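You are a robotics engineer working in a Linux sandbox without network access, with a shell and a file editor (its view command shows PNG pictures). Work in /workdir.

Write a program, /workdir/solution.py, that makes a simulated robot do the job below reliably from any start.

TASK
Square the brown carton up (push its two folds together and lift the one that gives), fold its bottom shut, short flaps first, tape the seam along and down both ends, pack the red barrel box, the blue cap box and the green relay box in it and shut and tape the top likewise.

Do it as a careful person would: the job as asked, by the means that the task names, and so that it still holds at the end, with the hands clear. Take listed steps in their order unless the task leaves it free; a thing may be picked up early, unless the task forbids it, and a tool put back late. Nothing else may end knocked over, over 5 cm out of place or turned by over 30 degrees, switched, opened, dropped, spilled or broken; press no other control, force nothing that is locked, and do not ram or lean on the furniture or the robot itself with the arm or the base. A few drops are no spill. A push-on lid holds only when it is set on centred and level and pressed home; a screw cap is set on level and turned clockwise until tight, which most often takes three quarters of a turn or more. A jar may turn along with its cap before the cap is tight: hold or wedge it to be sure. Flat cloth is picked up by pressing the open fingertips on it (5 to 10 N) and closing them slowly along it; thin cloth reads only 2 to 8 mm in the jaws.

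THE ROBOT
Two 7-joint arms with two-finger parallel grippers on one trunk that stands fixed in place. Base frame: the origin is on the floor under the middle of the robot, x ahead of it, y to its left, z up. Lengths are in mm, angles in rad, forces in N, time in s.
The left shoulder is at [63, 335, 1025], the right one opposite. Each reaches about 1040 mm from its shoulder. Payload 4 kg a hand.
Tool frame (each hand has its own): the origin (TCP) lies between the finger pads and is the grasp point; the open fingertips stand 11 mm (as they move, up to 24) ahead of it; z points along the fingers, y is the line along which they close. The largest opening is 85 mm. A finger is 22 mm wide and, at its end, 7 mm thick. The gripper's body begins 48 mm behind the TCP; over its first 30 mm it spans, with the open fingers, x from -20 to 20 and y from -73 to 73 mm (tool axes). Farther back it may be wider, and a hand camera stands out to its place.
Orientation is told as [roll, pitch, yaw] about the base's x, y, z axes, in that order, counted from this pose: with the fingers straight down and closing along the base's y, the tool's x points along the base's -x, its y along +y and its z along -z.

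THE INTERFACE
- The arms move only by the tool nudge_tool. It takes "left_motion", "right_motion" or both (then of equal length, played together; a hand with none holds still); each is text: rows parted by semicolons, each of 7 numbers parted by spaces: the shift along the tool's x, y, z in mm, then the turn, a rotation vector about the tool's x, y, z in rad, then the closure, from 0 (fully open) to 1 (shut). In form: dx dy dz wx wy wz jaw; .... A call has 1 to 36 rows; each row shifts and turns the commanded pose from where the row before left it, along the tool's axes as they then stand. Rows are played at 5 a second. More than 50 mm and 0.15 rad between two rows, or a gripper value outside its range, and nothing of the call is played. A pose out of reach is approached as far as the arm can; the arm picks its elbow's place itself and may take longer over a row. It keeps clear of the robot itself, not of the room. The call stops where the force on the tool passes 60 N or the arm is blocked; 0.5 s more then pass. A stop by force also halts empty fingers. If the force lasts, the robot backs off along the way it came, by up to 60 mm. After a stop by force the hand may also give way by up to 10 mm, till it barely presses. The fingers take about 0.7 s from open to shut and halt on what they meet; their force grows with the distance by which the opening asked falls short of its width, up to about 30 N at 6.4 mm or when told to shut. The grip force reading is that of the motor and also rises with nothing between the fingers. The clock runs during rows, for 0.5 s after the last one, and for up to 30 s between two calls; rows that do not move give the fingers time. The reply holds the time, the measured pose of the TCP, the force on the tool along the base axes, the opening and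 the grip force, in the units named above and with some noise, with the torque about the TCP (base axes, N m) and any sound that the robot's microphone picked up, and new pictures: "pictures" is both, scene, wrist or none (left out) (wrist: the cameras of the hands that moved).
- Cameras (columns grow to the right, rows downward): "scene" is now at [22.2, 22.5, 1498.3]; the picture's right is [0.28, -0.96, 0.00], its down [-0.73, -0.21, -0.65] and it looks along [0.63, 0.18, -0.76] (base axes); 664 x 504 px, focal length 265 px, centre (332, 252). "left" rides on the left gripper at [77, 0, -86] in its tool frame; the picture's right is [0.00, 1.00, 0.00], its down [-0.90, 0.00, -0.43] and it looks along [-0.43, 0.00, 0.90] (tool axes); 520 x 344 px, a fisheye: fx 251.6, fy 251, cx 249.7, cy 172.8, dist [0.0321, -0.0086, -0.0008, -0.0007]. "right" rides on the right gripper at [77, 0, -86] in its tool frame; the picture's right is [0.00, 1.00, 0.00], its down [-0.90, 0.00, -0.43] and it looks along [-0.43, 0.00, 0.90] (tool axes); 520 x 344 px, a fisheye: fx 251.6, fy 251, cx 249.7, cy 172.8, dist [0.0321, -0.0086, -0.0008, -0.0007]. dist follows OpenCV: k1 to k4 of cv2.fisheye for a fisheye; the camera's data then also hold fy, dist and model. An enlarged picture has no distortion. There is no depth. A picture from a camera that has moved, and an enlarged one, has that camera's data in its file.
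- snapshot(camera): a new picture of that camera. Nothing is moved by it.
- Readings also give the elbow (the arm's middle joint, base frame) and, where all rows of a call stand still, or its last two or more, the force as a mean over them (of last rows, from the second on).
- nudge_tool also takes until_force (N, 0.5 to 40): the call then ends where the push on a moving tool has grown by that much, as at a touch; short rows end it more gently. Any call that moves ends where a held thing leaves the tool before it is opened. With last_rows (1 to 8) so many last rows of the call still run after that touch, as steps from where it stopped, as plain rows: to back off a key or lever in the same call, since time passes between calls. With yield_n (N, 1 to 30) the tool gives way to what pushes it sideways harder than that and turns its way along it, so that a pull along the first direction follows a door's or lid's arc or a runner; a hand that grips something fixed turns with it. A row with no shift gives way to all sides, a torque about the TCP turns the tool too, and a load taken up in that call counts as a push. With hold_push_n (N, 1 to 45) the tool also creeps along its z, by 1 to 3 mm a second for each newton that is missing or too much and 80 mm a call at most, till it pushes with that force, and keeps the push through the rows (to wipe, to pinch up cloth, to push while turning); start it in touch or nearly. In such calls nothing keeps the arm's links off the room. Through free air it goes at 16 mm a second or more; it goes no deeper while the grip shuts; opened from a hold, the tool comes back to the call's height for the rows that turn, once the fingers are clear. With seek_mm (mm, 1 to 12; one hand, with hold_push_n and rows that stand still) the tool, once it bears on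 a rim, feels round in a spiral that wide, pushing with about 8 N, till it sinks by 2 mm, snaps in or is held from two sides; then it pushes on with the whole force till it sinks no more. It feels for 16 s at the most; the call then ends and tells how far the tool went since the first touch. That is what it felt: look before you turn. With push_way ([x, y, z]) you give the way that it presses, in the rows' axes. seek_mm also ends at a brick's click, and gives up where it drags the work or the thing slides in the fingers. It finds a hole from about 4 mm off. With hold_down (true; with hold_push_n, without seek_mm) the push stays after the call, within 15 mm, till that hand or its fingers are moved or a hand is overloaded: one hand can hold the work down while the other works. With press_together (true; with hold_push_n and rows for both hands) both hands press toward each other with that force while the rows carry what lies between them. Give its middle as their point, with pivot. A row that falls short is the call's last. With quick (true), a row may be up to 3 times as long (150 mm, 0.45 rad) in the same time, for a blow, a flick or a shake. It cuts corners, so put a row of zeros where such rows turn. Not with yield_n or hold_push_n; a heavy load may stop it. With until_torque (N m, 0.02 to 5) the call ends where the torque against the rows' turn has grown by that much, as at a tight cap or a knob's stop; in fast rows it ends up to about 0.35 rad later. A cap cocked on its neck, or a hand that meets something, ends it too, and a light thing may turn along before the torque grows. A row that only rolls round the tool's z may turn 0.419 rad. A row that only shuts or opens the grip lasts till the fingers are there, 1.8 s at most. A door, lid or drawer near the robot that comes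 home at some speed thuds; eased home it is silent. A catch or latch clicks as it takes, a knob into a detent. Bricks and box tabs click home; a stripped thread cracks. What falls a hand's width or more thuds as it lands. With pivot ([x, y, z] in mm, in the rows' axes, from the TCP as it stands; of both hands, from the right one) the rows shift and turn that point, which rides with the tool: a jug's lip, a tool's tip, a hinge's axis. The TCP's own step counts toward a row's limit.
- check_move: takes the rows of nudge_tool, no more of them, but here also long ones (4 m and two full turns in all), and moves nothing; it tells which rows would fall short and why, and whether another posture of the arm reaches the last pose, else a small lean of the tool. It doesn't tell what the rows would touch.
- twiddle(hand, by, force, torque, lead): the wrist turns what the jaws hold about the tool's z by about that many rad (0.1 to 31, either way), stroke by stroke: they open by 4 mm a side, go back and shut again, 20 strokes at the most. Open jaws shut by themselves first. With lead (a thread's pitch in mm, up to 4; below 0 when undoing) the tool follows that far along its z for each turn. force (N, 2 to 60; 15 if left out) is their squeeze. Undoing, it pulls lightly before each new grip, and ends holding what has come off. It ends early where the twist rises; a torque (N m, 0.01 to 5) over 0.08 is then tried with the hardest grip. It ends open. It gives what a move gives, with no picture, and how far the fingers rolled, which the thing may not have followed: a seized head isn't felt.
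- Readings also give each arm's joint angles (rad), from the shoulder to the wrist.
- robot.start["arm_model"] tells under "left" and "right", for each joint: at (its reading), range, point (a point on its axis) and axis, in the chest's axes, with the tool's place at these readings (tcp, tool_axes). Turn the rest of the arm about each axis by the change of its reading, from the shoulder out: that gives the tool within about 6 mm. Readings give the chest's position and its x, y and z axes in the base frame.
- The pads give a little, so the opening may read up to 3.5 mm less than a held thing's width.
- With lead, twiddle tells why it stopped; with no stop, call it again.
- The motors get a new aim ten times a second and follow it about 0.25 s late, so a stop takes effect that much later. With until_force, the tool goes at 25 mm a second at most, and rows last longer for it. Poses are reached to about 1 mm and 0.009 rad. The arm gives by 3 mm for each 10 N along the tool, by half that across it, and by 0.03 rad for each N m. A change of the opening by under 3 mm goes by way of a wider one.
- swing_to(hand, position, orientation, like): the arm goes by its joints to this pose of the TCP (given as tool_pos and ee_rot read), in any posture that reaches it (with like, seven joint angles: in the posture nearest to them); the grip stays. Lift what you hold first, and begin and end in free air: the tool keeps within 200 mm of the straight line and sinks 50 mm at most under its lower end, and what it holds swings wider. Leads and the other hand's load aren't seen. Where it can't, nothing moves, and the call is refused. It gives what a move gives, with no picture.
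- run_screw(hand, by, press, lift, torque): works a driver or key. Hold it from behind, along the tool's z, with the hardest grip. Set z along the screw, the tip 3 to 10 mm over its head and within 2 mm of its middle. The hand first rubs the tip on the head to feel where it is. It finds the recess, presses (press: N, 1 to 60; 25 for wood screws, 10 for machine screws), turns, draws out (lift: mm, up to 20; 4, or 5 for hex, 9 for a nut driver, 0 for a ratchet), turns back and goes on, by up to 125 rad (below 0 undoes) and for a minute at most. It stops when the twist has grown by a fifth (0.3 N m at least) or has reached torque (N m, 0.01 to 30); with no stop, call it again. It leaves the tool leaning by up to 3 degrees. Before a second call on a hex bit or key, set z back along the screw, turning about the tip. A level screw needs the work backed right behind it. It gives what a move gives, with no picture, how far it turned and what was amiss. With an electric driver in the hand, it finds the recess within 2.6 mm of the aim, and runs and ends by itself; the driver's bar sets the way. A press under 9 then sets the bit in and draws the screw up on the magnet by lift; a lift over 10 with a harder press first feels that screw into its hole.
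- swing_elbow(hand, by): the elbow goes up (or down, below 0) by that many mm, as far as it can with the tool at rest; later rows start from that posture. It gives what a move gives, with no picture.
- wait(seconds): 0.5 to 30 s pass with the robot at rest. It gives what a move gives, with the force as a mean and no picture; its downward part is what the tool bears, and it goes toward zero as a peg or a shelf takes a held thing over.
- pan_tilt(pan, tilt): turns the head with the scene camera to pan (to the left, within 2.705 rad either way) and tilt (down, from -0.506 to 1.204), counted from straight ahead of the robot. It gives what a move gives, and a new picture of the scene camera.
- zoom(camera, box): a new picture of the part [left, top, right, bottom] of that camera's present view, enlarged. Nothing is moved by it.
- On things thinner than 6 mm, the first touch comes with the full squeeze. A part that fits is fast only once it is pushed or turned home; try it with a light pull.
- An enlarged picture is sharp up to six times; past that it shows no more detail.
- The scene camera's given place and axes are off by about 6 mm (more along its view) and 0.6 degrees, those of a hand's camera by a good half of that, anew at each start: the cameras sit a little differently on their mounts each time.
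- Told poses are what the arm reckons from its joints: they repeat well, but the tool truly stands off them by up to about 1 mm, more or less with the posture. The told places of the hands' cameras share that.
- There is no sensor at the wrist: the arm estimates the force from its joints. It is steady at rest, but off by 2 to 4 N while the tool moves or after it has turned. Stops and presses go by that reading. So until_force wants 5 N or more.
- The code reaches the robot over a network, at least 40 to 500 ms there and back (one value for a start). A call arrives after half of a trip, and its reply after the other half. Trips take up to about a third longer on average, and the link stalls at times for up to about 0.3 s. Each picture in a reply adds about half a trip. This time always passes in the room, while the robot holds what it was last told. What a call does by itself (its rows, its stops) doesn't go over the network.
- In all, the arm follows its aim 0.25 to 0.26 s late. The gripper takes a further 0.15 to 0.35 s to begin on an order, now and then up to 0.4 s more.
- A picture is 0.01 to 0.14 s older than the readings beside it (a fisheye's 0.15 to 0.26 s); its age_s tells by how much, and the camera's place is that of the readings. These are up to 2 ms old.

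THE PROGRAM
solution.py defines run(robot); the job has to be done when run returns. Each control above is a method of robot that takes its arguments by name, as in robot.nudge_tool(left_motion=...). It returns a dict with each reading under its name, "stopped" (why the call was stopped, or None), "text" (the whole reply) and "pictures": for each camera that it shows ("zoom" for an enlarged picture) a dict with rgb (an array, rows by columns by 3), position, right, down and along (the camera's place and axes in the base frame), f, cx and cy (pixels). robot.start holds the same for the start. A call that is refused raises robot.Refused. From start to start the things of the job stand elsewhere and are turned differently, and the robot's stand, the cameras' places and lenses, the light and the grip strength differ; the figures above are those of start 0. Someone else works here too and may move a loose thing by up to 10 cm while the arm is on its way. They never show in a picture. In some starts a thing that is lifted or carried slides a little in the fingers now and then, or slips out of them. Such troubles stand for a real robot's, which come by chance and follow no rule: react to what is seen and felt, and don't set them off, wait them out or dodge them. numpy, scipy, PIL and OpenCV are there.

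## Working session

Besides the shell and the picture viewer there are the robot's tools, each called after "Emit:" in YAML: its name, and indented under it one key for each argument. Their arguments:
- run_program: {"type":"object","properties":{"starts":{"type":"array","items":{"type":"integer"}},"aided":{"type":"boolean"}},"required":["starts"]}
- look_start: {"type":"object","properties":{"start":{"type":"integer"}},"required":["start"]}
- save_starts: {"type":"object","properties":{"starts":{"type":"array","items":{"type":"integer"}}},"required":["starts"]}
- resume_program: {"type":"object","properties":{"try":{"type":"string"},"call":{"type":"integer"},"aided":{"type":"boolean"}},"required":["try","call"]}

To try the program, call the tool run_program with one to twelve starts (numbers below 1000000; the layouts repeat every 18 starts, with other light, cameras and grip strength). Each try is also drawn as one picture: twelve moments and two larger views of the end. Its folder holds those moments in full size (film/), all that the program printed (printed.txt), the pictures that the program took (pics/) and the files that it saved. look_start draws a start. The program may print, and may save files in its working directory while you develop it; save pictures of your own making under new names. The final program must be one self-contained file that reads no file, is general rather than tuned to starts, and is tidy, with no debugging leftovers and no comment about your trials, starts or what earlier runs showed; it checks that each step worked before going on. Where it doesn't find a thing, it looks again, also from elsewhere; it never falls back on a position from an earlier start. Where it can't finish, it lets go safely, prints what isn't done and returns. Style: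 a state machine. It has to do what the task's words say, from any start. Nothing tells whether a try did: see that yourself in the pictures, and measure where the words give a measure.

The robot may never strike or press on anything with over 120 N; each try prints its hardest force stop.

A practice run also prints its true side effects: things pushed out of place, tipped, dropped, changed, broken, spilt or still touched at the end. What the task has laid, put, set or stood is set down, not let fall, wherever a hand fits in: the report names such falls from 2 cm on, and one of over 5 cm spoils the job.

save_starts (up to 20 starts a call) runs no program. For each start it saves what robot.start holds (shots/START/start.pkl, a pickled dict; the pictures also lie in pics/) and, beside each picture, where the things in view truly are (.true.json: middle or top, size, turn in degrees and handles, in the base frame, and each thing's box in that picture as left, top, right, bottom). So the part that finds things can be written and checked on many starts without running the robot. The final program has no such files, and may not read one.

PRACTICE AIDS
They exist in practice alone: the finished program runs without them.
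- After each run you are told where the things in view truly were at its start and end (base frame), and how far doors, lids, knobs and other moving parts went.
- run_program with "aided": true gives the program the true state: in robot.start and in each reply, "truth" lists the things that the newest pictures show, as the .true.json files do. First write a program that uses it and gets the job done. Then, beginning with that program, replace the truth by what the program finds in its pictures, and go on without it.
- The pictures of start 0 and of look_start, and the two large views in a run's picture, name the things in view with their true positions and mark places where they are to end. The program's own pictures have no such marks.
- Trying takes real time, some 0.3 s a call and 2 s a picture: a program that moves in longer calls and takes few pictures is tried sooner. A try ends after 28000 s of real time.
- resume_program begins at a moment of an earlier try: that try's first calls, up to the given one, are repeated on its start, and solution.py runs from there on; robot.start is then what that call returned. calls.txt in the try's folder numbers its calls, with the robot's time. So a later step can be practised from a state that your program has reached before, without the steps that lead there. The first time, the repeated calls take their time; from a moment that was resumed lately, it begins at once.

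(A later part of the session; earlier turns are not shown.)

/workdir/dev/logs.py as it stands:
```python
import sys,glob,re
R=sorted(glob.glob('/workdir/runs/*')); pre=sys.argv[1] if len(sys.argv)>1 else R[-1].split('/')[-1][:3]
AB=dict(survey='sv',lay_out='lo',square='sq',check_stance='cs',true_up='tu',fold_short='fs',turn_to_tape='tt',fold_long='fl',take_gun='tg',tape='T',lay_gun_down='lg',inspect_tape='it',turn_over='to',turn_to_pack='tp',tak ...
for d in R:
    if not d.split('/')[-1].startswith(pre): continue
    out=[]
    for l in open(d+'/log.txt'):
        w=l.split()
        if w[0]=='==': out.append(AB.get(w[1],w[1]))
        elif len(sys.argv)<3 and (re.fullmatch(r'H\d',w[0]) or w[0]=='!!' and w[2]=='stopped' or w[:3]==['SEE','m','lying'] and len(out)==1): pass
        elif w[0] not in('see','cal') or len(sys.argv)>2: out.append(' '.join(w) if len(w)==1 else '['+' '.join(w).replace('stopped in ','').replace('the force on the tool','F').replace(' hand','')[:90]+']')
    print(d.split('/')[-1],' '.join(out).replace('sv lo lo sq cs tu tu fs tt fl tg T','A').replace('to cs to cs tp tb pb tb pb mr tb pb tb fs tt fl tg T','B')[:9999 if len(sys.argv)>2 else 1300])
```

```bash
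cd /workdir && python3 dev/logs.py 062
```

```text
062_start200 sv [SEE m blue 785,323,-31,0 m0.21 e-3,0,1] lo lo sq cs tu tu fs tt fl tg T [INHAND red tape 7,0,-4 tilt 94 @188 tape:23 w22] H13 [INHAND red tape 6,1,0 tilt 90 @192 tape:25 w22] lg it C0.52 C0.31 C0.15 to cs to cs tp tb [SEE m blue 785,323,-31,0 m0.22 e-3,0,1] pb tb [SEE m blue 785,322,-32,0 m0.24 e-3,-1,0] [SEE c blue 786,323,-30,0 m0.19 e-2,0,2] pb mr tb pb tb fs tt fl tg T lg it C0.43 C0.41 C0.13 fg
062_start201 sv [CAL 4 [-0.8 -0.2 -1.4 0.6 -0.2 0.3] edge 348.0] lo lo sq cs tu tu fs tt fl tg T lg it C0.46 C0.17 C0.12 B lg it C0.37 C0.13 C0.12 fg
062_start204 A lg it C0.46 C0.20 C0.15 to cs to cs tp tb pb tb pb mr tb pb [INHAND green rel -37,-76,203 tilt 0 @340 pack_box:7 w0] [THUD 340 pack_box:7] [AT pack_box:7/go:1] [!! pack_box: the load slipped out of the left @340] rec tb [SEE m green 926,217,98,270 m1.00 e452,85,97] [SEE m green 1093,46,102,270 m1.00 e619,-86,101] pb tb fs tt fl tg T lg [STOP 472 lay_gun_down:11 row 5 (right): F changed] it C0.37 C0.14 C0.12 fg
062_start205 sv [CAL 5 [ 1.1 0.9 -1.7 -0.4 -0.2 0.1] edge 248.0] lo lo sq cs tu tu fs tt fl tg T lg it C0.28 C0.31 C0.15 to cs B lg it C0.19 C0.32 C0.16 fg
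062_start206 sv [CAL 5 [-8.6 3.6 2.5 -0. -0.1 0. ] edge 299.0] lo lo sq cs tu tu fs tt fl tg T lg it C0.40 C0.19 C0.14 to cs to cs to cs tp tb pb [INHAND red barre -3,0,21 tilt 1 @303 pack_box:5 w44] [INHAND red barre -5,0,26 tilt 5 @308 pack_box:10 w44] [STOP 308 pack_box:10 row 3 (left): F changed] tb pb mr tb pb tb fs tt fl tg T lg it C0.32 C0.16 C0.14 fg
062_start207 A [INHAND red tape 7,-1,-1 tilt 92 @214 tape:40 w22] lg it C0.47 C0.26 C0.15 to cs to cs tp tb pb tb pb mr tb pb [AT pack_box:5/go:1] [!! pack_box: the load slipped out of the left @349] rec tb pb [THUD 361 pack_box:5] [AT pack_box:5/go:1] [!! pack_box: the load slipped out of the left @361] rec tb [SEE m green 965,135,-7,90 m1.00 e415,-19,-32] [SEE m green 1083,198,40,90 m1.00 e533,44,15] pb [AT pack_box:5/go:1] [!! pack_box: the load slipped out of the left @376] rec tb pb tb fs tt fl tg T [INHAND red tape 3,0,-5 tilt 95 @473 tape:20 w22] H12 H12 H12 H12 H16 [INHAND red tape 0,10,-3 tilt 95 @486 tape:25 w27] [INHAND red tape 4,0,-5 tilt 98 @487 tape:26 w22] H10 [INHAND red tape -1,0,-2 tilt 92 @495 tape:32 w22] lg [INHAND red tape -1,1,2 tilt 1 @509 lay_gun_down:14/put:2 w22] it C0.12 C0.18 C0.01 [!! inspect_tape: the top is not wholly taped @522] tg tg [INHAND red tape 0,1,-14 tilt 75 @554 take_gun:11 w22] T H17 H17 H18 H17 H17 H17 H16 lg [INHAND red tape 5,0,-14 tilt 64 @597 lay_gun_down:10 w22] [STOP 598 lay_gun_down:11 row 4 (right): F changed] [INHAND red tape 5,1,-9 tilt 6 @599 lay_gun_down:14/put:2 w22] it C0.40 C0.20 C0.13 fg
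062_start209 A lg it C0.46 C0.23 C0.14 to cs to cs tp tb pb [INHAND red barre -4,0,14 tilt 0 @290 pack_box:5 w44] tb pb [INHAND blue cap -3,0,12 tilt 4 @314 pack_box:9 w44] mr tb pb tb fs tt fl tg [AT take_gun:11/go:1] [!! take_gun: the load slipped out of the right @415] rec tg [SEE m orange 593,-247,137,270 m0.39 e37,-29,158] [SEE m orange 593,-246,137,270 m0.41 e37,-28,158] fg [INHAND red tape 8,0,-19 tilt 0 @432 fetch_gun:16/put:2 w22] fg tg T lg it C0.36 C0.23 C0.13 fg
062_start210 A lg it C0.50 C0.34 C0.15 to cs to cs tp tb [SEE m green 589,152,-148,0 m0.17 e-2,-1,-1] pb tb pb mr tb pb tb fs tt fl tg T [INHAND red tape 4,-1,1 tilt 90 @457 tape:36 w22] lg it C0.44 C0.28 C0.13 fg
062_start211 sv [CAL 5 [ 4.7 0.3 -7.4 0.8 0.2 0.1] edge 347.0] [SEE m blue 687,258,33,0 m0.21 e-4,-1,-3] lo lo sq cs tu tu fs tt fl tg T lg it C0.43 C0.15 C0.14 to cs to cs tp tb [SEE m blue 687,258,33,0 m0.19 e-4,-1,-3] pb tb [SEE m blue 687,259,33,0 m0.20 e-4,0,-3] pb mr tb pb [INHAND green rel -4,0,14 tilt 0 @338 pack_box:5 w46] tb fs tt fl tg T lg it C0.35 C0.14 C0.12 fg
062_start212 sv [CAL 5 [-0.7 -1.8 0.4 0.2 0.5 -0.4] edge 249.0] lo lo sq cs tu tu fs tt fl tg T [INHAND red tape 4,1,-2 tilt 92 @188 tape:20 w22] H12 H11 [INHAND red tape 3,0,1 tilt 89 @199 tape:29 w22] lg [INHAND red tape 6,0,-2 tilt 72 @212 lay_gun_down:10 w22] [STOP 213 lay_gun_down:11 row 4 (right): F changed] it C0.29 C0.41 C0.16 to cs to cs to cs tp tb pb tb pb [THUD 333 pack_box:5] [AT pack_box:7/go:1] [!! pack_box: the load slipped out of the left @335] rec tb [SEE m blue 551,134,-10,0 m1.00 e99,-7,-10] [SEE m blue 449,140,1,0 m0.20 e-3,-1,1] pb mr tb pb tb fs tt fl tg T [INHAND red tape 4,0,-2 tilt 93 @473 tape:23 w22] H13 [INHAND red tape 1,1,2 tilt 89 @482 tape:32 w22] lg it C0.17 C0.44 C0.16 fg
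062_start213 A lg it C0.49 C0.28 C0.15 B lg it C0.38 C0.19 C0.12 fg
062_start214 sv [CAL 5 [-2.5 0.4 -1.1 -0.2 0. 0.2] edge 348.0] lo lo sq cs tu tu fs tt fl tg T lg it C0.48 C0.22 C0.15 to cs to cs to cs tp tb [SEE c red 453,270,98,0 m0.05 e17,-5,2] [AT take_box:14/pick:5] [!! take_box: the red box has moved @314] rec tb pb [INHAND red barre -4,0,15 tilt 0 @330 pack_box:5 w44] tb pb mr tb pb tb fs tt fl tg T lg it C0.39 C0.15 C0.14 fg
```

```bash
cd /workdir && cp -r src bak/src062 && wc -l src/*.py && cat dev/build.sh && cat dev/replay.py && ls
```

```text
  128 src/a_base.py
  229 src/b_rig.py
  130 src/c_model.py
  292 src/d_eyes.py
  680 src/e_job.py
    5 src/f_run.py
 1464 total
#!/bin/bash
# build.sh [RUN STATE [nth]] : development build, optionally resuming at a saved state
cd /workdir; cat src/a_base.py src/b_rig.py src/c_model.py src/d_eyes.py src/e_job.py dev/stub.py dev/main.py $EXTRA > solution.py
python3 - "$@" <<'PY'
import sys,glob,pickle
r=None
if len(sys.argv)>2:
    d=sorted(glob.glob('runs/%s*'%sys.argv[1]))[0]; S=[s for s in pickle.load(open(d+'/saved.pkl','rb')) if s[1]==sys.argv[2]][int(sys.argv[3]) if len(sys.argv)>3 else 0]; r=pickle.dumps(S); print(d,'call',S[0])
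open('solution.py','a').write('RESUME=%r\n'%r)
PY
import sys,json,glob,pickle,numpy as np
from PIL import Image
for f in ('a_base','b_rig','c_model','d_eyes'): exec(open(f'/workdir/src/{f}.py').read())
I=lambda v:','.join('%d'%round(x) for x in v)
def pic(f):
    d=json.load(open(f[:-3]+'json')); d['rgb']=np.array(Image.open(f).convert('RGB')); return d
class R0:
    def __init__(s,start,q): s.arms={h:Arm(h,start) for h in HANDS}; s.joints=q.get; s.reply={'pictures':{}}
def load(run):
    D=sorted(glob.glob(f'/workdir/runs/{run}*'))[0]; M,start=pickle.load(open(D+'/meas.pkl','rb')); Z=sorted(glob.glob(D+'/pics/*zoom.png'),key=lambda f:int(f.split('/')[-1].split('_')[0]))
    for m in M:
        m=eval(m,dict(vars(np),**globals())); e=Eyes(R0(start,m['q'])); vars(e).update(m['e']); m['eyes']=e; m['file']=Z[m['n']]; yield m
def view(m): e=m['eyes']; return e.screened(View(pic(m['file']),e.white['scene'] if isinstance(e.white,dict) else e.white,e.offset),m['g'][0].colour)
def overlay(m,v,thing):
    im=pic(m['file'])['rgb']; k=v.mask(thing.colour)>0; im[k]=im[k]*.7+(0,70,0); im[v.clear==0]=im[v.clear==0]*.6+(0,0,90)
    cv2.drawContours(im,cv2.findContours(v.draw(thing.solids(v.eye)),cv2.RETR_LIST,cv2.CHAIN_APPROX_NONE)[0],-1,(255,0,255),2); return im
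def show(ims,cols=4,w=380):
    ims=[cv2.resize(i,(w,w*504//664),interpolation=cv2.INTER_AREA) for i in ims]; cols=min(cols,len(ims)); ims+=[0*ims[0]]*(-len(ims)%cols)
    Image.fromarray(np.vstack([np.hstack(ims[k:k+cols]) for k in range(0,len(ims),cols)])).save('/workdir/pics/m.png')
bak
dev
pics
runs
shots
solution.py
src
start0
```

```bash
cd /workdir && cat src/a_base.py src/b_rig.py
```

```text
"""Square a flat carton, tape its bottom, pack three boxes and tape its top.

The job is a state machine (class Job). Rig moves the arms, and Eyes finds
things by fitting their outlines to the pictures. Lengths are in mm and, but
for joint readings, angles are in degrees.
"""
import collections
import contextlib
import itertools
import re
from typing import NamedTuple

import cv2
import numpy as np
from scipy.optimize import least_squares, minimize
from scipy.spatial.transform import Rotation

HANDS = ('left', 'right')
SIDE = {'left': 1, 'right': -1}
TABLE = 740.0
SHUT = 1.0

# The carton, from the middle of its tube to the mid-planes of its panels.
HALF_LENGTH, HALF_WIDTH = 111.6, 76.6
SHORT_HINGE, LONG_HINGE = 44.0, 48.0
FOLD, SHORT_WALL = 110.0, 150.0
FLAP = 76.0
SKIN = 1.6
FLOOR = 7.2  # the height of the shut bottom, inside
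CREASE_TIME = 12  # seconds for which a fold is held so that it takes a set
SET = .6  # the share of a fold that then stays
TAPE_CONTRAST = .08

BOXES = {'red': (128, 45, 30), 'blue': (86, 45, 36), 'green': (76, 46, 33)}


def vec(*values):
    return np.array(values, float)


def sind(angle):
    return np.sin(np.radians(angle))


def cosd(angle):
    return np.cos(np.radians(angle))


def unit(v):
    return np.asarray(v, float) / np.linalg.norm(v)


def wrap(angle, period=360):
    return (angle + period / 2) % period - period / 2


def distance(thing, other):
    return np.linalg.norm(thing.place - other.place)


def turn(axis, angle):
    return Rotation.from_rotvec(np.radians(angle) * axis).as_matrix()


def blend(first, last, t):
    """The orientation that lies the fraction t of the way between two."""
    between = Rotation.from_matrix(last @ first.T).as_rotvec()
    return Rotation.from_rotvec(between * t).as_matrix() @ first


def axes(z, x):
    """The orientation with this z axis and its x axis nearest to x."""
    z = unit(z)
    x = unit(x - z * (x @ z))
    return np.column_stack([x, np.cross(z, x), z])


AHEAD, LEFT, UP = np.eye(3)
NEUTRAL = axes(-UP, -AHEAD)

# The tape gun, in axes that have x toward its roller and z up as it lies.
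GUN_ROLLER = vec(141.5, -50.5, 0)
GUN_ROLL = vec(37, 7.5, 0)
GUN_GRIP = vec(-47, -17, 4)
GUN_NECK, GUN_HEEL = vec(-60, -17, -2), vec(-128, -17, 0)
GUN_PLATE = vec((-38, 27, -28), (70, 23, -28), (153, -56, -28), (-38, -34, -28))
GUN_HALF_WIDTH = 29.0
GUN_RESTS = {0: (0, GUN_HALF_WIDTH), 90: (7, 45), 180: (3.3, 21), 270: (21, 49)}  # slope and height, by roll
ROLLER_RADIUS, ROLL_RADIUS = 12.0, 55.0
GUN_HAND = turn(LEFT, 18) @ axes(-UP, AHEAD)
GUN_UPRIGHT = np.column_stack([-UP, AHEAD, -LEFT])
GUN_WIDTHS = vec(18, 25)
LIFT_OFF = .7  # how far the gun is raised when its roller leaves the table

BOX_GRIP = 30.0
BOX_HAND = turn(LEFT, -10) @ axes(-UP, AHEAD)
BOX_WIDTHS = (25, 51)


class Trouble(Exception):
    """A step did not work."""


class OutOfReach(Trouble):
    """An arm could not follow its path."""


class Pose(NamedTuple):
    """A hand's grasp point, orientation and closure."""
    p: np.ndarray
    R: np.ndarray
    jaw: float

    def moved(self, shift):
        return self._replace(p=self.p + shift)

    def gripping(self, jaw):
        return self._replace(jaw=jaw)


def reach_of_tips(jaw):
    """How far the fingertips stand ahead of the grasp point."""
    return np.interp(jaw, (0, .18, .35, .6, 1), (11, 16.3, 20, 23, 24))


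def tips_at(point, R, jaw, edge=0):
    """The pose with the fingertips, or their edge toward tool x, at a point."""
    return Pose(point - R @ vec(11 * edge, 0, reach_of_tips(jaw)), R, jaw)


class Arm:
    """The kinematics of one arm, to foresee the postures of a move."""

    UPPER, FORE, HAND = 421.0, 314.3, 309.5

    def __init__(self, hand, start):
        model, chest = start['arm_model'][hand], vec(*start['chest position'])
        self.side = SIDE[hand]
        self.at = np.array(model['at'])
        self.limits = np.array(model['range']).T
        self.points = np.array(model['point']) + chest
        self.axes = np.array([unit(a) for a in model['axis']])
        self.tcp = np.array(model['tcp']) + chest
        self.R = Rotation.from_matrix(np.array(model['tool_axes']).T).as_matrix()
        self.shoulder = chest + vec(60, 335 * self.side, 0)

    def forward(self, q):
        """The tool's place and orientation, and the joints' points and axes."""
        steps = Rotation.from_rotvec(self.axes * (q - self.at)[:, None]).as_matrix()
        R, shift, points, directions = np.eye(3), np.zeros(3), [], []
        for point, axis, step in zip(self.points, self.axes, steps):
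            points.append(R @ point + shift)
            directions.append(R @ axis)
            shift = shift + R @ (point - step @ point)
            R = R @ step
        return R @ self.tcp + shift, R @ self.R, np.array(points), np.array(directions)

    def follow(self, q, pose):
        """The joints after the least move to a pose; None if it is out of reach."""
        for _ in range(30):
            p, R, points, directions = self.forward(q)
            error = np.r_[(pose.p - p) / 300, Rotation.from_matrix(pose.R @ R.T).as_rotvec()]
            size = np.linalg.norm(error)
            if size < 1e-3:
                break
            J = np.vstack([np.cross(directions, p - points).T / 300, directions.T])
            step = np.linalg.solve(J @ J.T + 1e-3 * np.eye(6), error * min(1, .3 / size))
            q = np.clip(q + J.T @ step, *self.limits)
        return q if size < .02 else None

    def swivel(self, q):
        """How far the elbow leans outward from its highest place."""
        points = self.forward(q)[2]
        along = unit(points[5] - points[1])
        up, elbow = unit(UP - along * along[2]), points[3] - points[1]
        return np.degrees(np.arctan2(self.side * np.cross(up, along) @ elbow, up @ elbow))

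    def stretch(self, pose):
        """The distance from the shoulder to the wrist."""
        return np.linalg.norm(pose.p - self.HAND * pose.R[:, 2] - self.shoulder)

    def posture(self, pose, swivel=0):
        """The joints for a pose with the elbow leaning so far outward."""
        wrist = pose.p - self.HAND * pose.R[:, 2] - self.shoulder
        along, span = unit(wrist), np.clip(np.linalg.norm(wrist), 244, 733)
        foot = (self.UPPER ** 2 - self.FORE ** 2 + span ** 2) / (2 * span)
        out = turn(along, -self.side * swivel) @ unit(UP - along * along[2])
        elbow = foot * along + np.sqrt(self.UPPER ** 2 - foot ** 2) * out
        R, q = np.eye(3), []
        for link in (elbow, wrist - elbow):
            x, y, z = R.T @ unit(link)
            sign = 1 if q or x > 0 else -1
            q += [np.arctan2(sign * y, sign * x), sign * np.arccos(z)]
            R = R @ Rotation.from_euler('ZY', q[-2:]).as_matrix()
        q += list(Rotation.from_matrix(R.T @ pose.R @ turn(UP, 180)).as_euler('ZYZ'))
        return np.array(q) * (-self.side, 1, self.side, 1, self.side, 1, self.side)


class Rig:
    """Moves the hands along paths given in the base frame."""

    ROWS = 36

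    def __init__(self, robot):
        self.robot = robot
        self.reply = dict(robot.start)
        self.arms = {h: Arm(h, robot.start) for h in HANDS}
        self.aim = {h: self.measured(h, np.clip(1 - self.width(h) / 85, 0, 1)) for h in HANDS}
        self.held = {h: None for h in HANDS}  # the width of what a hand carries
        self.heard = []

    def call(self, control, **arguments):
        try:
            reply = getattr(self.robot, control)(**arguments)
        except self.robot.Refused as refusal:
            raise Trouble(f'{control} was refused: {refusal}') from refusal
        self.reply.update(reply)
        for line in reply['text'].splitlines():
            if line.startswith('heard:'):
                self.heard += line[6:].replace(',', ' ').split()
        return reply

    def measured(self, hand, jaw=None):
        R = Rotation.from_euler('xyz', self.reply[hand + '_ee_rot']).as_matrix() @ NEUTRAL
        return Pose(vec(*self.reply[hand + '_tool_pos']), R, self.aim[hand].jaw if jaw is None else jaw)

    def joints(self, hand):
        return vec(*self.reply[hand + '_joint angles'])

    def width(self, hand):
        return self.reply[hand + '_width']

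    def force(self, hand):
        return vec(*self.reply[hand + '_wrist_force'])

    def lag(self, hand):
        """How far the hand stands from where it was sent."""
        return self.measured(hand).p - self.aim[hand].p

    def wait(self, seconds):
        self.call('wait', seconds=seconds)

    def within_reach(self, hand, pose):
        """The pose, drawn toward the shoulder as far as is needed."""
        arm = self.arms[hand]
        while arm.stretch(pose) > 722:
            pose = pose.moved(2 * unit((arm.shoulder - pose.p) * (1, 1, 0)))
        return pose

    def swing(self, hand, pose, swivel=0):
        """Go by the joints through free air, and end with the elbow high."""
        arm, pose = self.arms[hand], self.within_reach(hand, pose)
        orientation = Rotation.from_matrix(pose.R @ NEUTRAL).as_euler('xyz')
        reply = self.call('swing_to', hand=hand, position=pose.p.tolist(),
                          orientation=orientation.tolist(),
                          like=arm.posture(pose, swivel).tolist())
        if reply['stopped']:
            self.aim = {h: self.measured(h) for h in HANDS}
            raise Trouble(reply['stopped'])
        self.aim[hand] = pose.gripping(self.aim[hand].jaw)
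        if pose.jaw != self.aim[hand].jaw:
            self.go(hand, pose)

    def go(self, hand, *poses, **options):
        return self.move({hand: poses}, **options)

    def let_go(self, hand, jaw):
        """Open a hand where it is; the robot then stops pushing on the load."""
        self.held[hand], self.aim[hand] = None, self.measured(hand)
        self.go(hand, self.aim[hand].gripping(jaw))

    def both(self, path_of, **options):
        """Move the hands together, each along path_of(hand)."""
        return self.move({h: path_of(h) for h in HANDS}, **options)

    def move(self, paths, step=30, touch=None, guard=None):
        """Pass through the poses at step mm a row.

        A push of touch newtons ends the move and gives True; one of guard newtons is a trouble.
        """
        rows = self.subdivide(paths, step)
        options = {'until_force': touch or guard} if touch or guard else {}
        while any(rows.values()):
            count = min(self.foresee(h, r) for h, r in rows.items())
            motions = {h + '_motion': self.text(self.aim[h], r[:count]) for h, r in rows.items()}
            stopped = self.call('nudge_tool', **motions, **options)['stopped']
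            if stopped:
                count = self.row_of(stopped)
                self.aim = {h: self.measured(h, rows[h][count - 1].jaw if h in rows else None)
                            for h in HANDS}
                self.check_loads()
                if 'left the tool' not in stopped:
                    if touch is None:
                        raise Trouble(stopped)
                    return True
                # Fingertips that only pressed on something have come off it.
                rows = self.subdivide({h: r[count - 1:] for h, r in rows.items()}, step + 1)
                continue
            self.aim.update({h: r[count - 1] for h, r in rows.items()})
            self.check_loads()
            rows = {h: r[count:] for h, r in rows.items()}
            for hand in paths:
                if np.linalg.norm(self.lag(hand)) > 12 + np.linalg.norm(self.force(hand)):
                    self.aim[hand] = self.measured(hand)
                    raise OutOfReach(f'the {hand} hand fell short of its pose')
                if rows[hand] and self.arms[hand].swivel(self.joints(hand)) > 11:
                    self.call('swing_elbow', hand=hand, by=150)
        return False

    def check_loads(self):
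        for hand, width in self.held.items():
            if width is not None and self.width(hand) < width / 2:
                self.held[hand] = None
                raise Trouble(f'the load slipped out of the {hand} hand')

    def subdivide(self, paths, step):
        """Cut paths of equal length into rows short enough to be played."""
        rows, last = {h: [] for h in paths}, dict(self.aim)
        for poses in zip(*paths.values()):
            goal = dict(zip(paths, poses))
            count = 1 + int(max(
                max(np.linalg.norm(b.p - last[h].p) / step,
                    Rotation.from_matrix(last[h].R.T @ b.R).magnitude() / .14)
                for h, b in goal.items()))
            for h, b in goal.items():
                a = last[h]
                rows[h] += [Pose(a.p + (b.p - a.p) * t, blend(a.R, b.R, t), b.jaw)
                            for t in np.arange(1, count + 1) / count]
            last = goal
        return rows

    def foresee(self, hand, poses):
        """How many rows a hand can play before its elbow has to be raised."""
        arm, q = self.arms[hand], self.joints(hand)
        if arm.stretch(poses[0]) > 738:
            raise OutOfReach(f'a pose is out of reach of the {hand} arm')
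        most = 60 if hand == 'right' and self.held[hand] else max(18, arm.swivel(q) + 6)
        for k, pose in enumerate(poses[:self.ROWS]):
            q = arm.follow(q, pose)
            if q is None or arm.swivel(q) > most:
                return max(k, 1)
        return min(len(poses), self.ROWS)

    @staticmethod
    def text(last, poses):
        rows = []
        for pose in poses:
            shift = last.R.T @ (pose.p - last.p)
            twist = Rotation.from_matrix(last.R.T @ pose.R).as_rotvec()
            rows.append(' '.join(f'{v:.5f}' for v in (*shift, *twist, pose.jaw)))
            last = pose
        return ';'.join(rows)

    @staticmethod
    def row_of(stopped):
        found = re.search(r'row (\d+)', stopped)
        return int(found.group(1)) if found else 1
```

```bash
cd /workdir && cat src/c_model.py src/d_eyes.py
```

```text
def corners(xs, ys, zs):
    return np.array(list(itertools.product(xs, ys, zs)), float)


def beyond(thing, half_sizes, point):
    """The level way from a thing's outline to a point; zero if the point is within it."""
    frame, half = turn(UP, thing.yaw), vec(*half_sizes[:2], np.inf)
    local = (point - thing.place) @ frame
    return frame @ (local - np.clip(local, -half, half))


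def on_each_side(thing):
    return [thing._replace(roll=(thing.roll + roll) % 360) for roll in range(0, 360, 90)]


class Carton(NamedTuple):
    """Where the carton is and what shape it has."""
    stance: str  # lying, inverted (bottom up), on end or upright
    place: np.ndarray  # the middle of the side that it rests on
    yaw: float  # the direction of its long walls
    shear: float = 0  # how far the tube is from square
    short: float = 0  # how far the upper short flaps are folded
    long: float = 0  # how far the upper long flaps are folded

    colour, name = 'brown', 'carton'

    def heading(self):
        """How far it is turned from facing the robot, ready to be tumbled."""
        return self.yaw - 90 * (self.stance == 'lying')

    def extent(self):
        """Its half sizes ahead, to the left and downward, ready to be tumbled."""
        length, width, tube = HALF_LENGTH + SKIN, HALF_WIDTH + SKIN, LONG_HINGE + FLAP
        return vec(*{'lying': (tube, length, width),
                     'inverted': (length, width, tube),
                     'on end': (LONG_HINGE + SKIN, width, length),
                     'upright': (length, width, LONG_HINGE + SKIN)}[self.stance])

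    def frame(self):
        return turn(UP, self.yaw)

    def across(self):
        return vec(sind(self.shear), cosd(self.shear), 0)

    def point(self, x, y, z):
        """A point given along, across and up from the middle of the tube."""
        return self.place + self.frame() @ vec(x, y, z + self.extent()[2])

    def top(self, x, y, z):
        """A point given along, across and up from the middle of the upper seam."""
        return self.point(x, y, LONG_HINGE + SKIN + z)

    def beyond(self, point):
        return beyond(self, (HALF_LENGTH, HALF_WIDTH), point)

    def toward(self, other, t):
        return Carton(self.stance, *(a + (b - a) * t for a, b in zip(self[1:], other[1:])))

    def solids(self, eye):
        if self.stance == 'lying':
            wall = corners((1 - FOLD, FOLD - 1), (1 - LONG_HINGE - FLAP, LONG_HINGE + FLAP - 1), (1, 6))
            parts = [np.vstack([wall, wall + SHORT_WALL * vec(-sind(self.shear), 0, cosd(self.shear))])]
        elif self.stance == 'on end':
            ahead, left, down = self.extent()
            parts = [corners((-ahead, LONG_HINGE + FLAP - 2), (-left, left), (0, 2 * down))]
        else:
            along, across = (HALF_LENGTH + SKIN) * AHEAD, (HALF_WIDTH + SKIN) * self.across()
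            middle = self.extent()[2]
            parts = [corners((-1, 1), (-1, 1), (0, middle + LONG_HINGE)) @ (along, across, UP)]
            for out, edge, hinge, angle in ((along, across, SHORT_HINGE, self.short),
                                            (across, along, LONG_HINGE, self.long)):
                for wall in (out, -out):
                    flap = UP * cosd(angle) - unit(wall) * sind(angle)
                    parts.append(corners((-.98, .98), (0, FLAP), (1,))
                                 @ (edge, flap, wall + UP * (middle + hinge)))
        return [self.place + part @ self.frame().T for part in parts]


class Box(NamedTuple):
    """One of the boxes to be packed."""
    colour: str
    place: np.ndarray  # the middle of the side that it rests on
    yaw: float
    roll: float = 0  # about its length, from lying label up

    @property
    def name(self):
        return f'{self.colour} box'

    def grasp(self):
        return Pose(self.place + BOX_GRIP * UP, turn(UP, 38 + wrap(self.yaw - 38, 180)) @ BOX_HAND, .2)

    def size(self):
        """Its length, width and height as it lies."""
        return np.abs(turn(AHEAD, self.roll) @ BOXES[self.colour])

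    def beyond(self, point):
        return beyond(self, self.size() / 2, point)

    def solids(self, eye):
        """Its coloured faces that are in view: the sides and a band of the label."""
        R = turn(UP, self.yaw) @ turn(AHEAD, self.roll)
        centre, both = self.place + UP * self.size()[2] / 2, (-.5, .5)
        faces = [(UP, corners(both, (.08, .5), (.5,))), (-UP, corners(both, both, (-.5,)))]
        for side in both:
            faces += [(side * AHEAD, corners((side,), both, both)), (side * LEFT, corners(both, (side,), both))]
        faces = [(R @ normal, centre + face * BOXES[self.colour] @ R.T) for normal, face in faces]
        return [face for normal, face in faces if normal @ (eye - face[0]) > 0]


class Gun(NamedTuple):
    """The tape gun on the table."""
    place: np.ndarray
    yaw: float
    roll: float = 0  # about its length, from lying hub up

    colour, name = 'orange and red', 'tape gun'

    def frame(self):
        return turn(UP, self.yaw) @ turn(LEFT, -GUN_RESTS[self.roll][0]) @ turn(AHEAD, self.roll)

    def point(self, offset):
        return self.place + GUN_RESTS[self.roll][1] * UP + offset @ self.frame().T

    def solids(self, eye):
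        roll = [(ROLL_RADIUS * cosd(a), ROLL_RADIUS * sind(a), z) for a in range(0, 360, 15) for z in (-27, 20)]
        strip = np.array([(x, y, z) for x, y in ((65, 29), (145, -40), (141, -63)) for z in (-27, 20)])
        return [self.point(part) for part in (GUN_ROLL + roll, strip, corners((-152, -30), (-26, -8), (-17, 13)))]


def disc(radius):
    return cv2.getStructuringElement(cv2.MORPH_ELLIPSE, (2 * round(radius) + 1,) * 2)


def outlines_of(mask):
    return cv2.findContours(mask, cv2.RETR_EXTERNAL, cv2.CHAIN_APPROX_SIMPLE)[0]


def on_table(point):
    return 180 < point[0] < 980 and -570 < point[1] < 620


def white_of(picture):
    """The colour in which a picture shows white things."""
    level = picture['rgb'].min(axis=2)
    return np.median(picture['rgb'][level >= np.percentile(level, 85)], axis=0)


class View:
    """A picture without distortion, and what can be told from it."""

    # Middle and half width of the hue, and the least saturation.
    COLOURS = {'brown': (32, 18, .2), 'orange and red': (15, 32, .28),
               'red': (0, 16, .35), 'green': (130, 45, .3), 'blue': (222, 25, .55)}

    def __init__(self, picture, white, offset=np.zeros(6)):
        self.rgb = cv2.GaussianBlur(np.float32(picture['rgb'] / white), (0, 0), .8)
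        self.f, self.centre = picture['f'], vec(picture['cx'], picture['cy']) - .5
        self.told = vec(*picture['position']), np.array([picture[k] for k in ('right', 'down', 'along')])
        self.correct(offset)
        self.clear = np.ones(self.rgb.shape[:2], np.uint8)  # where nothing else is in the way

    def correct(self, offset):
        """Shift and turn the camera from its told place."""
        position, R = self.told
        self.eye, self.R = position + offset[:3] @ R, turn(offset[3:], 1) @ R

    def project(self, points):
        local = (points - self.eye) @ self.R.T
        return self.centre + self.f * local[..., :2] / np.maximum(local[..., 2:], 50)

    def lift(self, pixel, z):
        """The point at the height z that a pixel shows."""
        ray = np.r_[(pixel - self.centre) / self.f, 1] @ self.R
        return self.eye + ray * (z - self.eye[2]) / min(ray[2], -.05)

    def scale(self, point):
        """Pixels to the millimetre."""
        return self.f / max((point - self.eye) @ self.R[2], 150)

    def colours_at(self, points):
        pixels = np.float32(self.project(points))
        return cv2.remap(self.rgb, pixels[..., 0], pixels[..., 1], cv2.INTER_LINEAR)

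    def draw(self, solids):
        canvas = np.zeros_like(self.clear)
        for solid in solids:
            cv2.fillConvexPoly(canvas, cv2.convexHull(np.int32(self.project(solid) * 16)), 1, shift=4)
        return canvas

    def shape(self, thing):
        """Where the picture should have the thing's colour."""
        shape = self.draw(thing.solids(self.eye))
        if isinstance(thing, Gun) and (self.eye - thing.place) @ thing.frame() @ UP < -GUN_HALF_WIDTH:
            shape &= 1 - self.draw([thing.point(GUN_PLATE)])
        return shape

    def mask(self, colour):
        middle, half, least = self.COLOURS[colour]
        hue, saturation, value = cv2.split(cv2.cvtColor(self.rgb, cv2.COLOR_RGB2HSV))
        return ((np.abs(wrap(hue - middle)) < half) & (saturation > least) & (value > .04)) * self.clear

    def patches(self, colour):
        """Where the largest patches of a colour lie on the table."""
        mask = cv2.morphologyEx(self.mask(colour), cv2.MORPH_CLOSE, disc(3))
        _, _, stats, middles = cv2.connectedComponentsWithStats(mask)
        spots = [self.lift(middles[k], TABLE + 30) for k in 1 + np.argsort(-stats[1:, cv2.CC_STAT_AREA])]
        return list(filter(on_table, spots))[:4]

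    def evidence(self, thing):
        """1 where the picture has the thing's colour, -1 where it has not, 0 where it is hidden."""
        mask = cv2.morphologyEx(self.mask(thing.colour), cv2.MORPH_CLOSE, disc(3 * self.scale(thing.place)))
        if isinstance(thing, Carton):
            cv2.drawContours(mask, outlines_of(mask), -1, 1, cv2.FILLED)
        return np.float32(2. * mask - 1) * self.clear

    def misfit(self, thing, unseen=1):
        """The share of a thing's outline that does not fit; unseen if it is all hidden."""
        evidence, scale = self.evidence(thing), self.scale(thing.place)
        inside = self.shape(thing)
        around, core = cv2.dilate(inside, disc(10 * scale)) - inside, cv2.erode(inside, disc(15 * scale))
        wrong = np.sum((inside - .8 * core) * (evidence < 0)) + np.sum(around * (evidence > 0))
        doubt = 30 * scale ** 2 + .02 * np.sum(inside * (evidence == 0))
        return (wrong + unseen * doubt) / (np.sum((inside - .8 * core) * self.clear) + doubt)

    def fit(self, guesses, free=()):
        """Vary the place, yaw and free fields of the best guesses till an outline covers its colour."""
        scale = self.scale(guesses[0].place)
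        evidence = cv2.GaussianBlur(self.evidence(guesses[0]), (0, 0), max(1, 1.5 * scale))

        def varied(thing, steps):
            turned = {name: getattr(thing, name) + step for name, step in zip(('yaw', *free), steps[2:])}
            return thing._replace(place=thing.place + vec(*steps[:2], 0), **turned)

        def loss(thing):
            return -np.vdot(evidence, np.float32(self.shape(thing))) / scale ** 2

        def refined(thing):
            for size in (12, -3):
                simplex = size * np.eye(len(free) + 4)[:, 1:]
                thing = varied(thing, minimize(
                    lambda steps: loss(varied(thing, steps)) + np.linalg.norm(steps), simplex[0],
                    method='Nelder-Mead', options={'initial_simplex': simplex, 'xatol': .3, 'fatol': 20}).x)
            return thing

        return min(map(refined, sorted(guesses, key=loss)[:6]), key=loss)

    def fit_near(self, spot, radius, guesses, free=()):
        """Fit the guesses, turned any way, to what has their colour within a radius of a spot."""
        def middle_of(mask):
            moments = cv2.moments(mask)
            return self.lift(vec(moments['m10'], moments['m01']) / max(moments['m00'], 1), spot[2])

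        def centred(thing):
            thing = thing._replace(place=vec(*spot[:2], thing.place[2]))
            return thing._replace(place=thing.place + middle - middle_of(self.shape(thing)))

        ring = spot + radius * np.array([(cosd(a), sind(a), 0) for a in range(0, 360, 30)])
        middle = middle_of(self.mask(guesses[0].colour) & self.draw([ring]))
        turns = range(-75, 91, 15) if isinstance(guesses[0], Carton) else range(-170, 181, 10)
        return self.fit([centred(guess._replace(yaw=guess.yaw + angle)) for guess in guesses for angle in turns], free)

    def contrast(self, first, last, across):
        """How much the faintest part of a stripe between two points differs from its sides."""
        offsets = np.add.outer((-45, 0, 45), (-12, -8, 8, 12)).reshape(-1, 1) * across
        colours = np.log(self.colours_at(np.linspace(first, last, 24)[:, None] + offsets) + .02)
        sides = colours.reshape(12, 2, 3, 4, 3).mean(axis=(1, 3))
        return np.linalg.norm(vec(-.5, 1, -.5) @ sides, axis=1).min()


class Eyes:
    """Finds things on the table with the scene camera, and checks the work."""

    HEAD = ((0, .9), (.45, .95), (-.45, .95))
    WORST_FIT = .24
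    # The fingers, body and camera of a hand, in the tool's axes.
    HAND = (corners((-15, 15), (-58, 58), (-30, 27)), corners((-26, 26), (-77, 77), (-100, -20)),
            corners((-62, 62), (-47, 47), (-135, -60)), corners((30, 105), (-40, 40), (-135, -72)))

    def __init__(self, rig):
        self.rig = rig
        self.offset = np.zeros(6)  # of the scene camera on its mount
        self.white = {camera: white_of(picture) for camera, picture in rig.reply['pictures'].items()}
        self.scene = None
        self.known = {}  # the carton and the gun, by colour
        self.drawings = []

    def turn_head(self, pan, tilt):
        self.scene = self.rig.call('pan_tilt', pan=pan, tilt=tilt)['pictures']['scene']
        self.white['scene'] = white_of(self.scene)

    def overview(self):
        return View(self.scene, self.white['scene'], self.offset)

    def zoom(self, points, margin):
        """An enlarged view of these points and so many millimetres around them."""
        scene = self.overview()
        size, pixels = vec(*scene.clear.shape[::-1]), scene.project(points)
        low, high = pixels.min(axis=0), pixels.max(axis=0)
        half = size / 2 * np.clip(max((high - low + 2 * margin * scene.scale(points[0])) / size), 1 / 6, 1)
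        middle = np.clip((low + high) / 2, half, size - half)
        reply = self.rig.call('zoom', camera='scene', box=np.r_[middle - half, middle + half].tolist())
        return View(reply['pictures']['zoom'], self.white['scene'], self.offset)

    def from_hand(self, hand):
        reply = self.rig.call('zoom', camera=hand, box=[20, 5, 480, 339])
        return View(reply['pictures']['zoom'], self.white[hand])

    def screened(self, view, colour):
        """The view, less the arms and the known things of other colours."""
        solids = [solid for other in self.known.values() if other.colour != colour
                  for solid in other.solids(view.eye)]
        hidden = cv2.dilate(view.draw(solids + self.drawings), disc(2))
        for hand, arm in self.rig.arms.items():
            p, R, joints, _ = arm.forward(self.rig.joints(hand))
            hidden |= view.draw([p + part @ R.T for part in self.HAND])
            chain = [joints[1], joints[3], joints[5], p - 150 * R[:, 2]]
            for point in np.vstack(np.linspace(chain[:-1], chain[1:], 12)):
                cv2.circle(hidden, np.int32(view.project(point)).tolist(), round(56 * view.scale(point)), 1, -1)
        view.clear = 1 - hidden
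        return view

    def view_of(self, things):
        eye = vec(*self.scene['position'])
        points = np.vstack([solid for thing in things for solid in thing.solids(eye)])
        return self.screened(self.zoom(points, 35), things[0].colour)

    def measure(self, guesses, free=()):
        """The thing near the guesses, or None if it is not there."""
        for _ in range(2):
            view = self.view_of(guesses)
            thing = view.fit(guesses, free)
            if distance(thing, guesses[0]) < 20:
                break
            guesses = [thing]
        if view.misfit(thing) > self.WORST_FIT or not on_table(thing.place):
            return None
        if not isinstance(thing, Box):
            self.known[thing.colour] = thing
        return thing

    def examine(self, spot, guesses, free):
        """The thing that lies turned any way near a spot, or None."""
        radius = 1.2 * np.linalg.norm(np.vstack(guesses[0].solids(spot)) - guesses[0].place, axis=1).max() + 20
        view = self.screened(self.zoom(spot[None], radius), guesses[0].colour)
        thing = view.fit_near(spot, radius, guesses, free)
        return self.measure([thing], free) if view.misfit(thing) < 2 * self.WORST_FIT else None

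    def search(self, *guesses, free=()):
        """Look for a thing all over the table, with the head turned several ways."""
        for head in self.HEAD:
            self.turn_head(*head)
            spots = self.screened(self.overview(), guesses[0].colour).patches(guesses[0].colour)
            thing = next(filter(None, (self.examine(spot, guesses, free) for spot in spots)), None)
            if head != self.HEAD[0]:
                self.turn_head(*self.HEAD[0])
            if thing:
                return thing
        raise Trouble(f'the {guesses[0].name} is not to be seen')

    def find(self, *guesses, free=()):
        """Look for a thing where it should be, and else all over the table."""
        return self.measure(guesses, free) or self.search(*guesses, free=free)

    def confirm(self, thing):
        """Make sure that nobody has moved a thing while the hands came near."""
        view = self.view_of([thing])
        seen, misfit = view.fit([thing]), view.misfit(thing, unseen=0)
        shifted = distance(seen, thing) > 6 or abs(seen.yaw - thing.yaw) > 6
        if misfit > 1.5 * self.WORST_FIT or shifted and misfit > view.misfit(seen, unseen=0) + .02:
            raise Trouble(f'the {thing.name} has moved')

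    def note_drawings(self):
        """Remember the brown drawings on the leaflet, not to take them for the carton."""
        view = self.screened(self.zoom(corners((650, 950), (-400, 300), (TABLE, TABLE + 150)), 0), None)
        mask = cv2.dilate(view.mask('brown'), disc(2))
        patches = [np.array([view.lift(pixel, TABLE + 80) for pixel in cv2.convexHull(outline)[:, 0]])
                   for outline in outlines_of(mask)]
        self.drawings = [patch for patch in patches if patch[:, 0].min() > 600]

    def table_edge(self):
        """How far ahead the table begins: the sharpest step from dark to bright."""
        xs = np.arange(200., 600.)
        grid = corners(xs, np.arange(-400, 401, 10), (TABLE,)).reshape(len(xs), -1, 3)
        level = np.log(self.overview().colours_at(grid).max(axis=2) + .05)
        return xs[4 + np.argmax(np.median(level[8:] - level[:-8], axis=1))]

    def sight_tips(self, hand):
        """A view of the shut fingertips against the carton, their place and their pixel."""
        pose = self.rig.measured(hand)
        tip = pose.p + reach_of_tips(SHUT) * pose.R[:, 2]
        view = self.zoom(tip[None], 60)
        pixel, scale = view.project(tip), view.scale(tip)
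        fingers = corners((-10.5, 10.5), (-6, 6), (-40, -1)), corners((-7, 7), (-12.5, 12.5), (-60, -5))
        low, high = np.int32(pixel - vec(22, 16) * scale), np.int32(pixel + vec(22, 16) * scale)
        pattern = view.draw([tip + part @ pose.R.T for part in fingers])[low[1]:high[1], low[0]:high[0]]
        error, _, found, _ = cv2.minMaxLoc(cv2.matchTemplate(1 - view.mask('brown'), pattern, cv2.TM_SQDIFF))
        if error < .1 * pattern.size and np.linalg.norm(found - low) < 45 * scale:
            return view, tip, pixel + found - low
        return None

    def calibrate(self, sightings):
        """Find how the scene camera sits on its mount from where it shows the fingertips."""
        if len(sightings) < 4:
            raise Trouble('the fingertips are not to be seen')

        def residuals(offset):
            errors = [offset / (6, 6, 9, .6, .6, .6)]
            for view, tip, pixel in sightings:
                view.correct(offset)
                errors.append((view.project(tip) - pixel) / view.scale(tip) / .7)
            return np.concatenate(errors)

        self.offset = least_squares(residuals, self.offset, loss='soft_l1', f_scale=2).x

    def hub(self):
        """Where the right hand's camera shows the red hub of the gun that it holds."""
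        mask = cv2.morphologyEx(self.from_hand('right').mask('red'), cv2.MORPH_OPEN, disc(4))
        largest = [cv2.convexHull(outline) for outline in sorted(outlines_of(mask), key=cv2.contourArea)[-1:]]
        return cv2.drawContours(np.zeros_like(mask), largest, -1, 1, cv2.FILLED)
```

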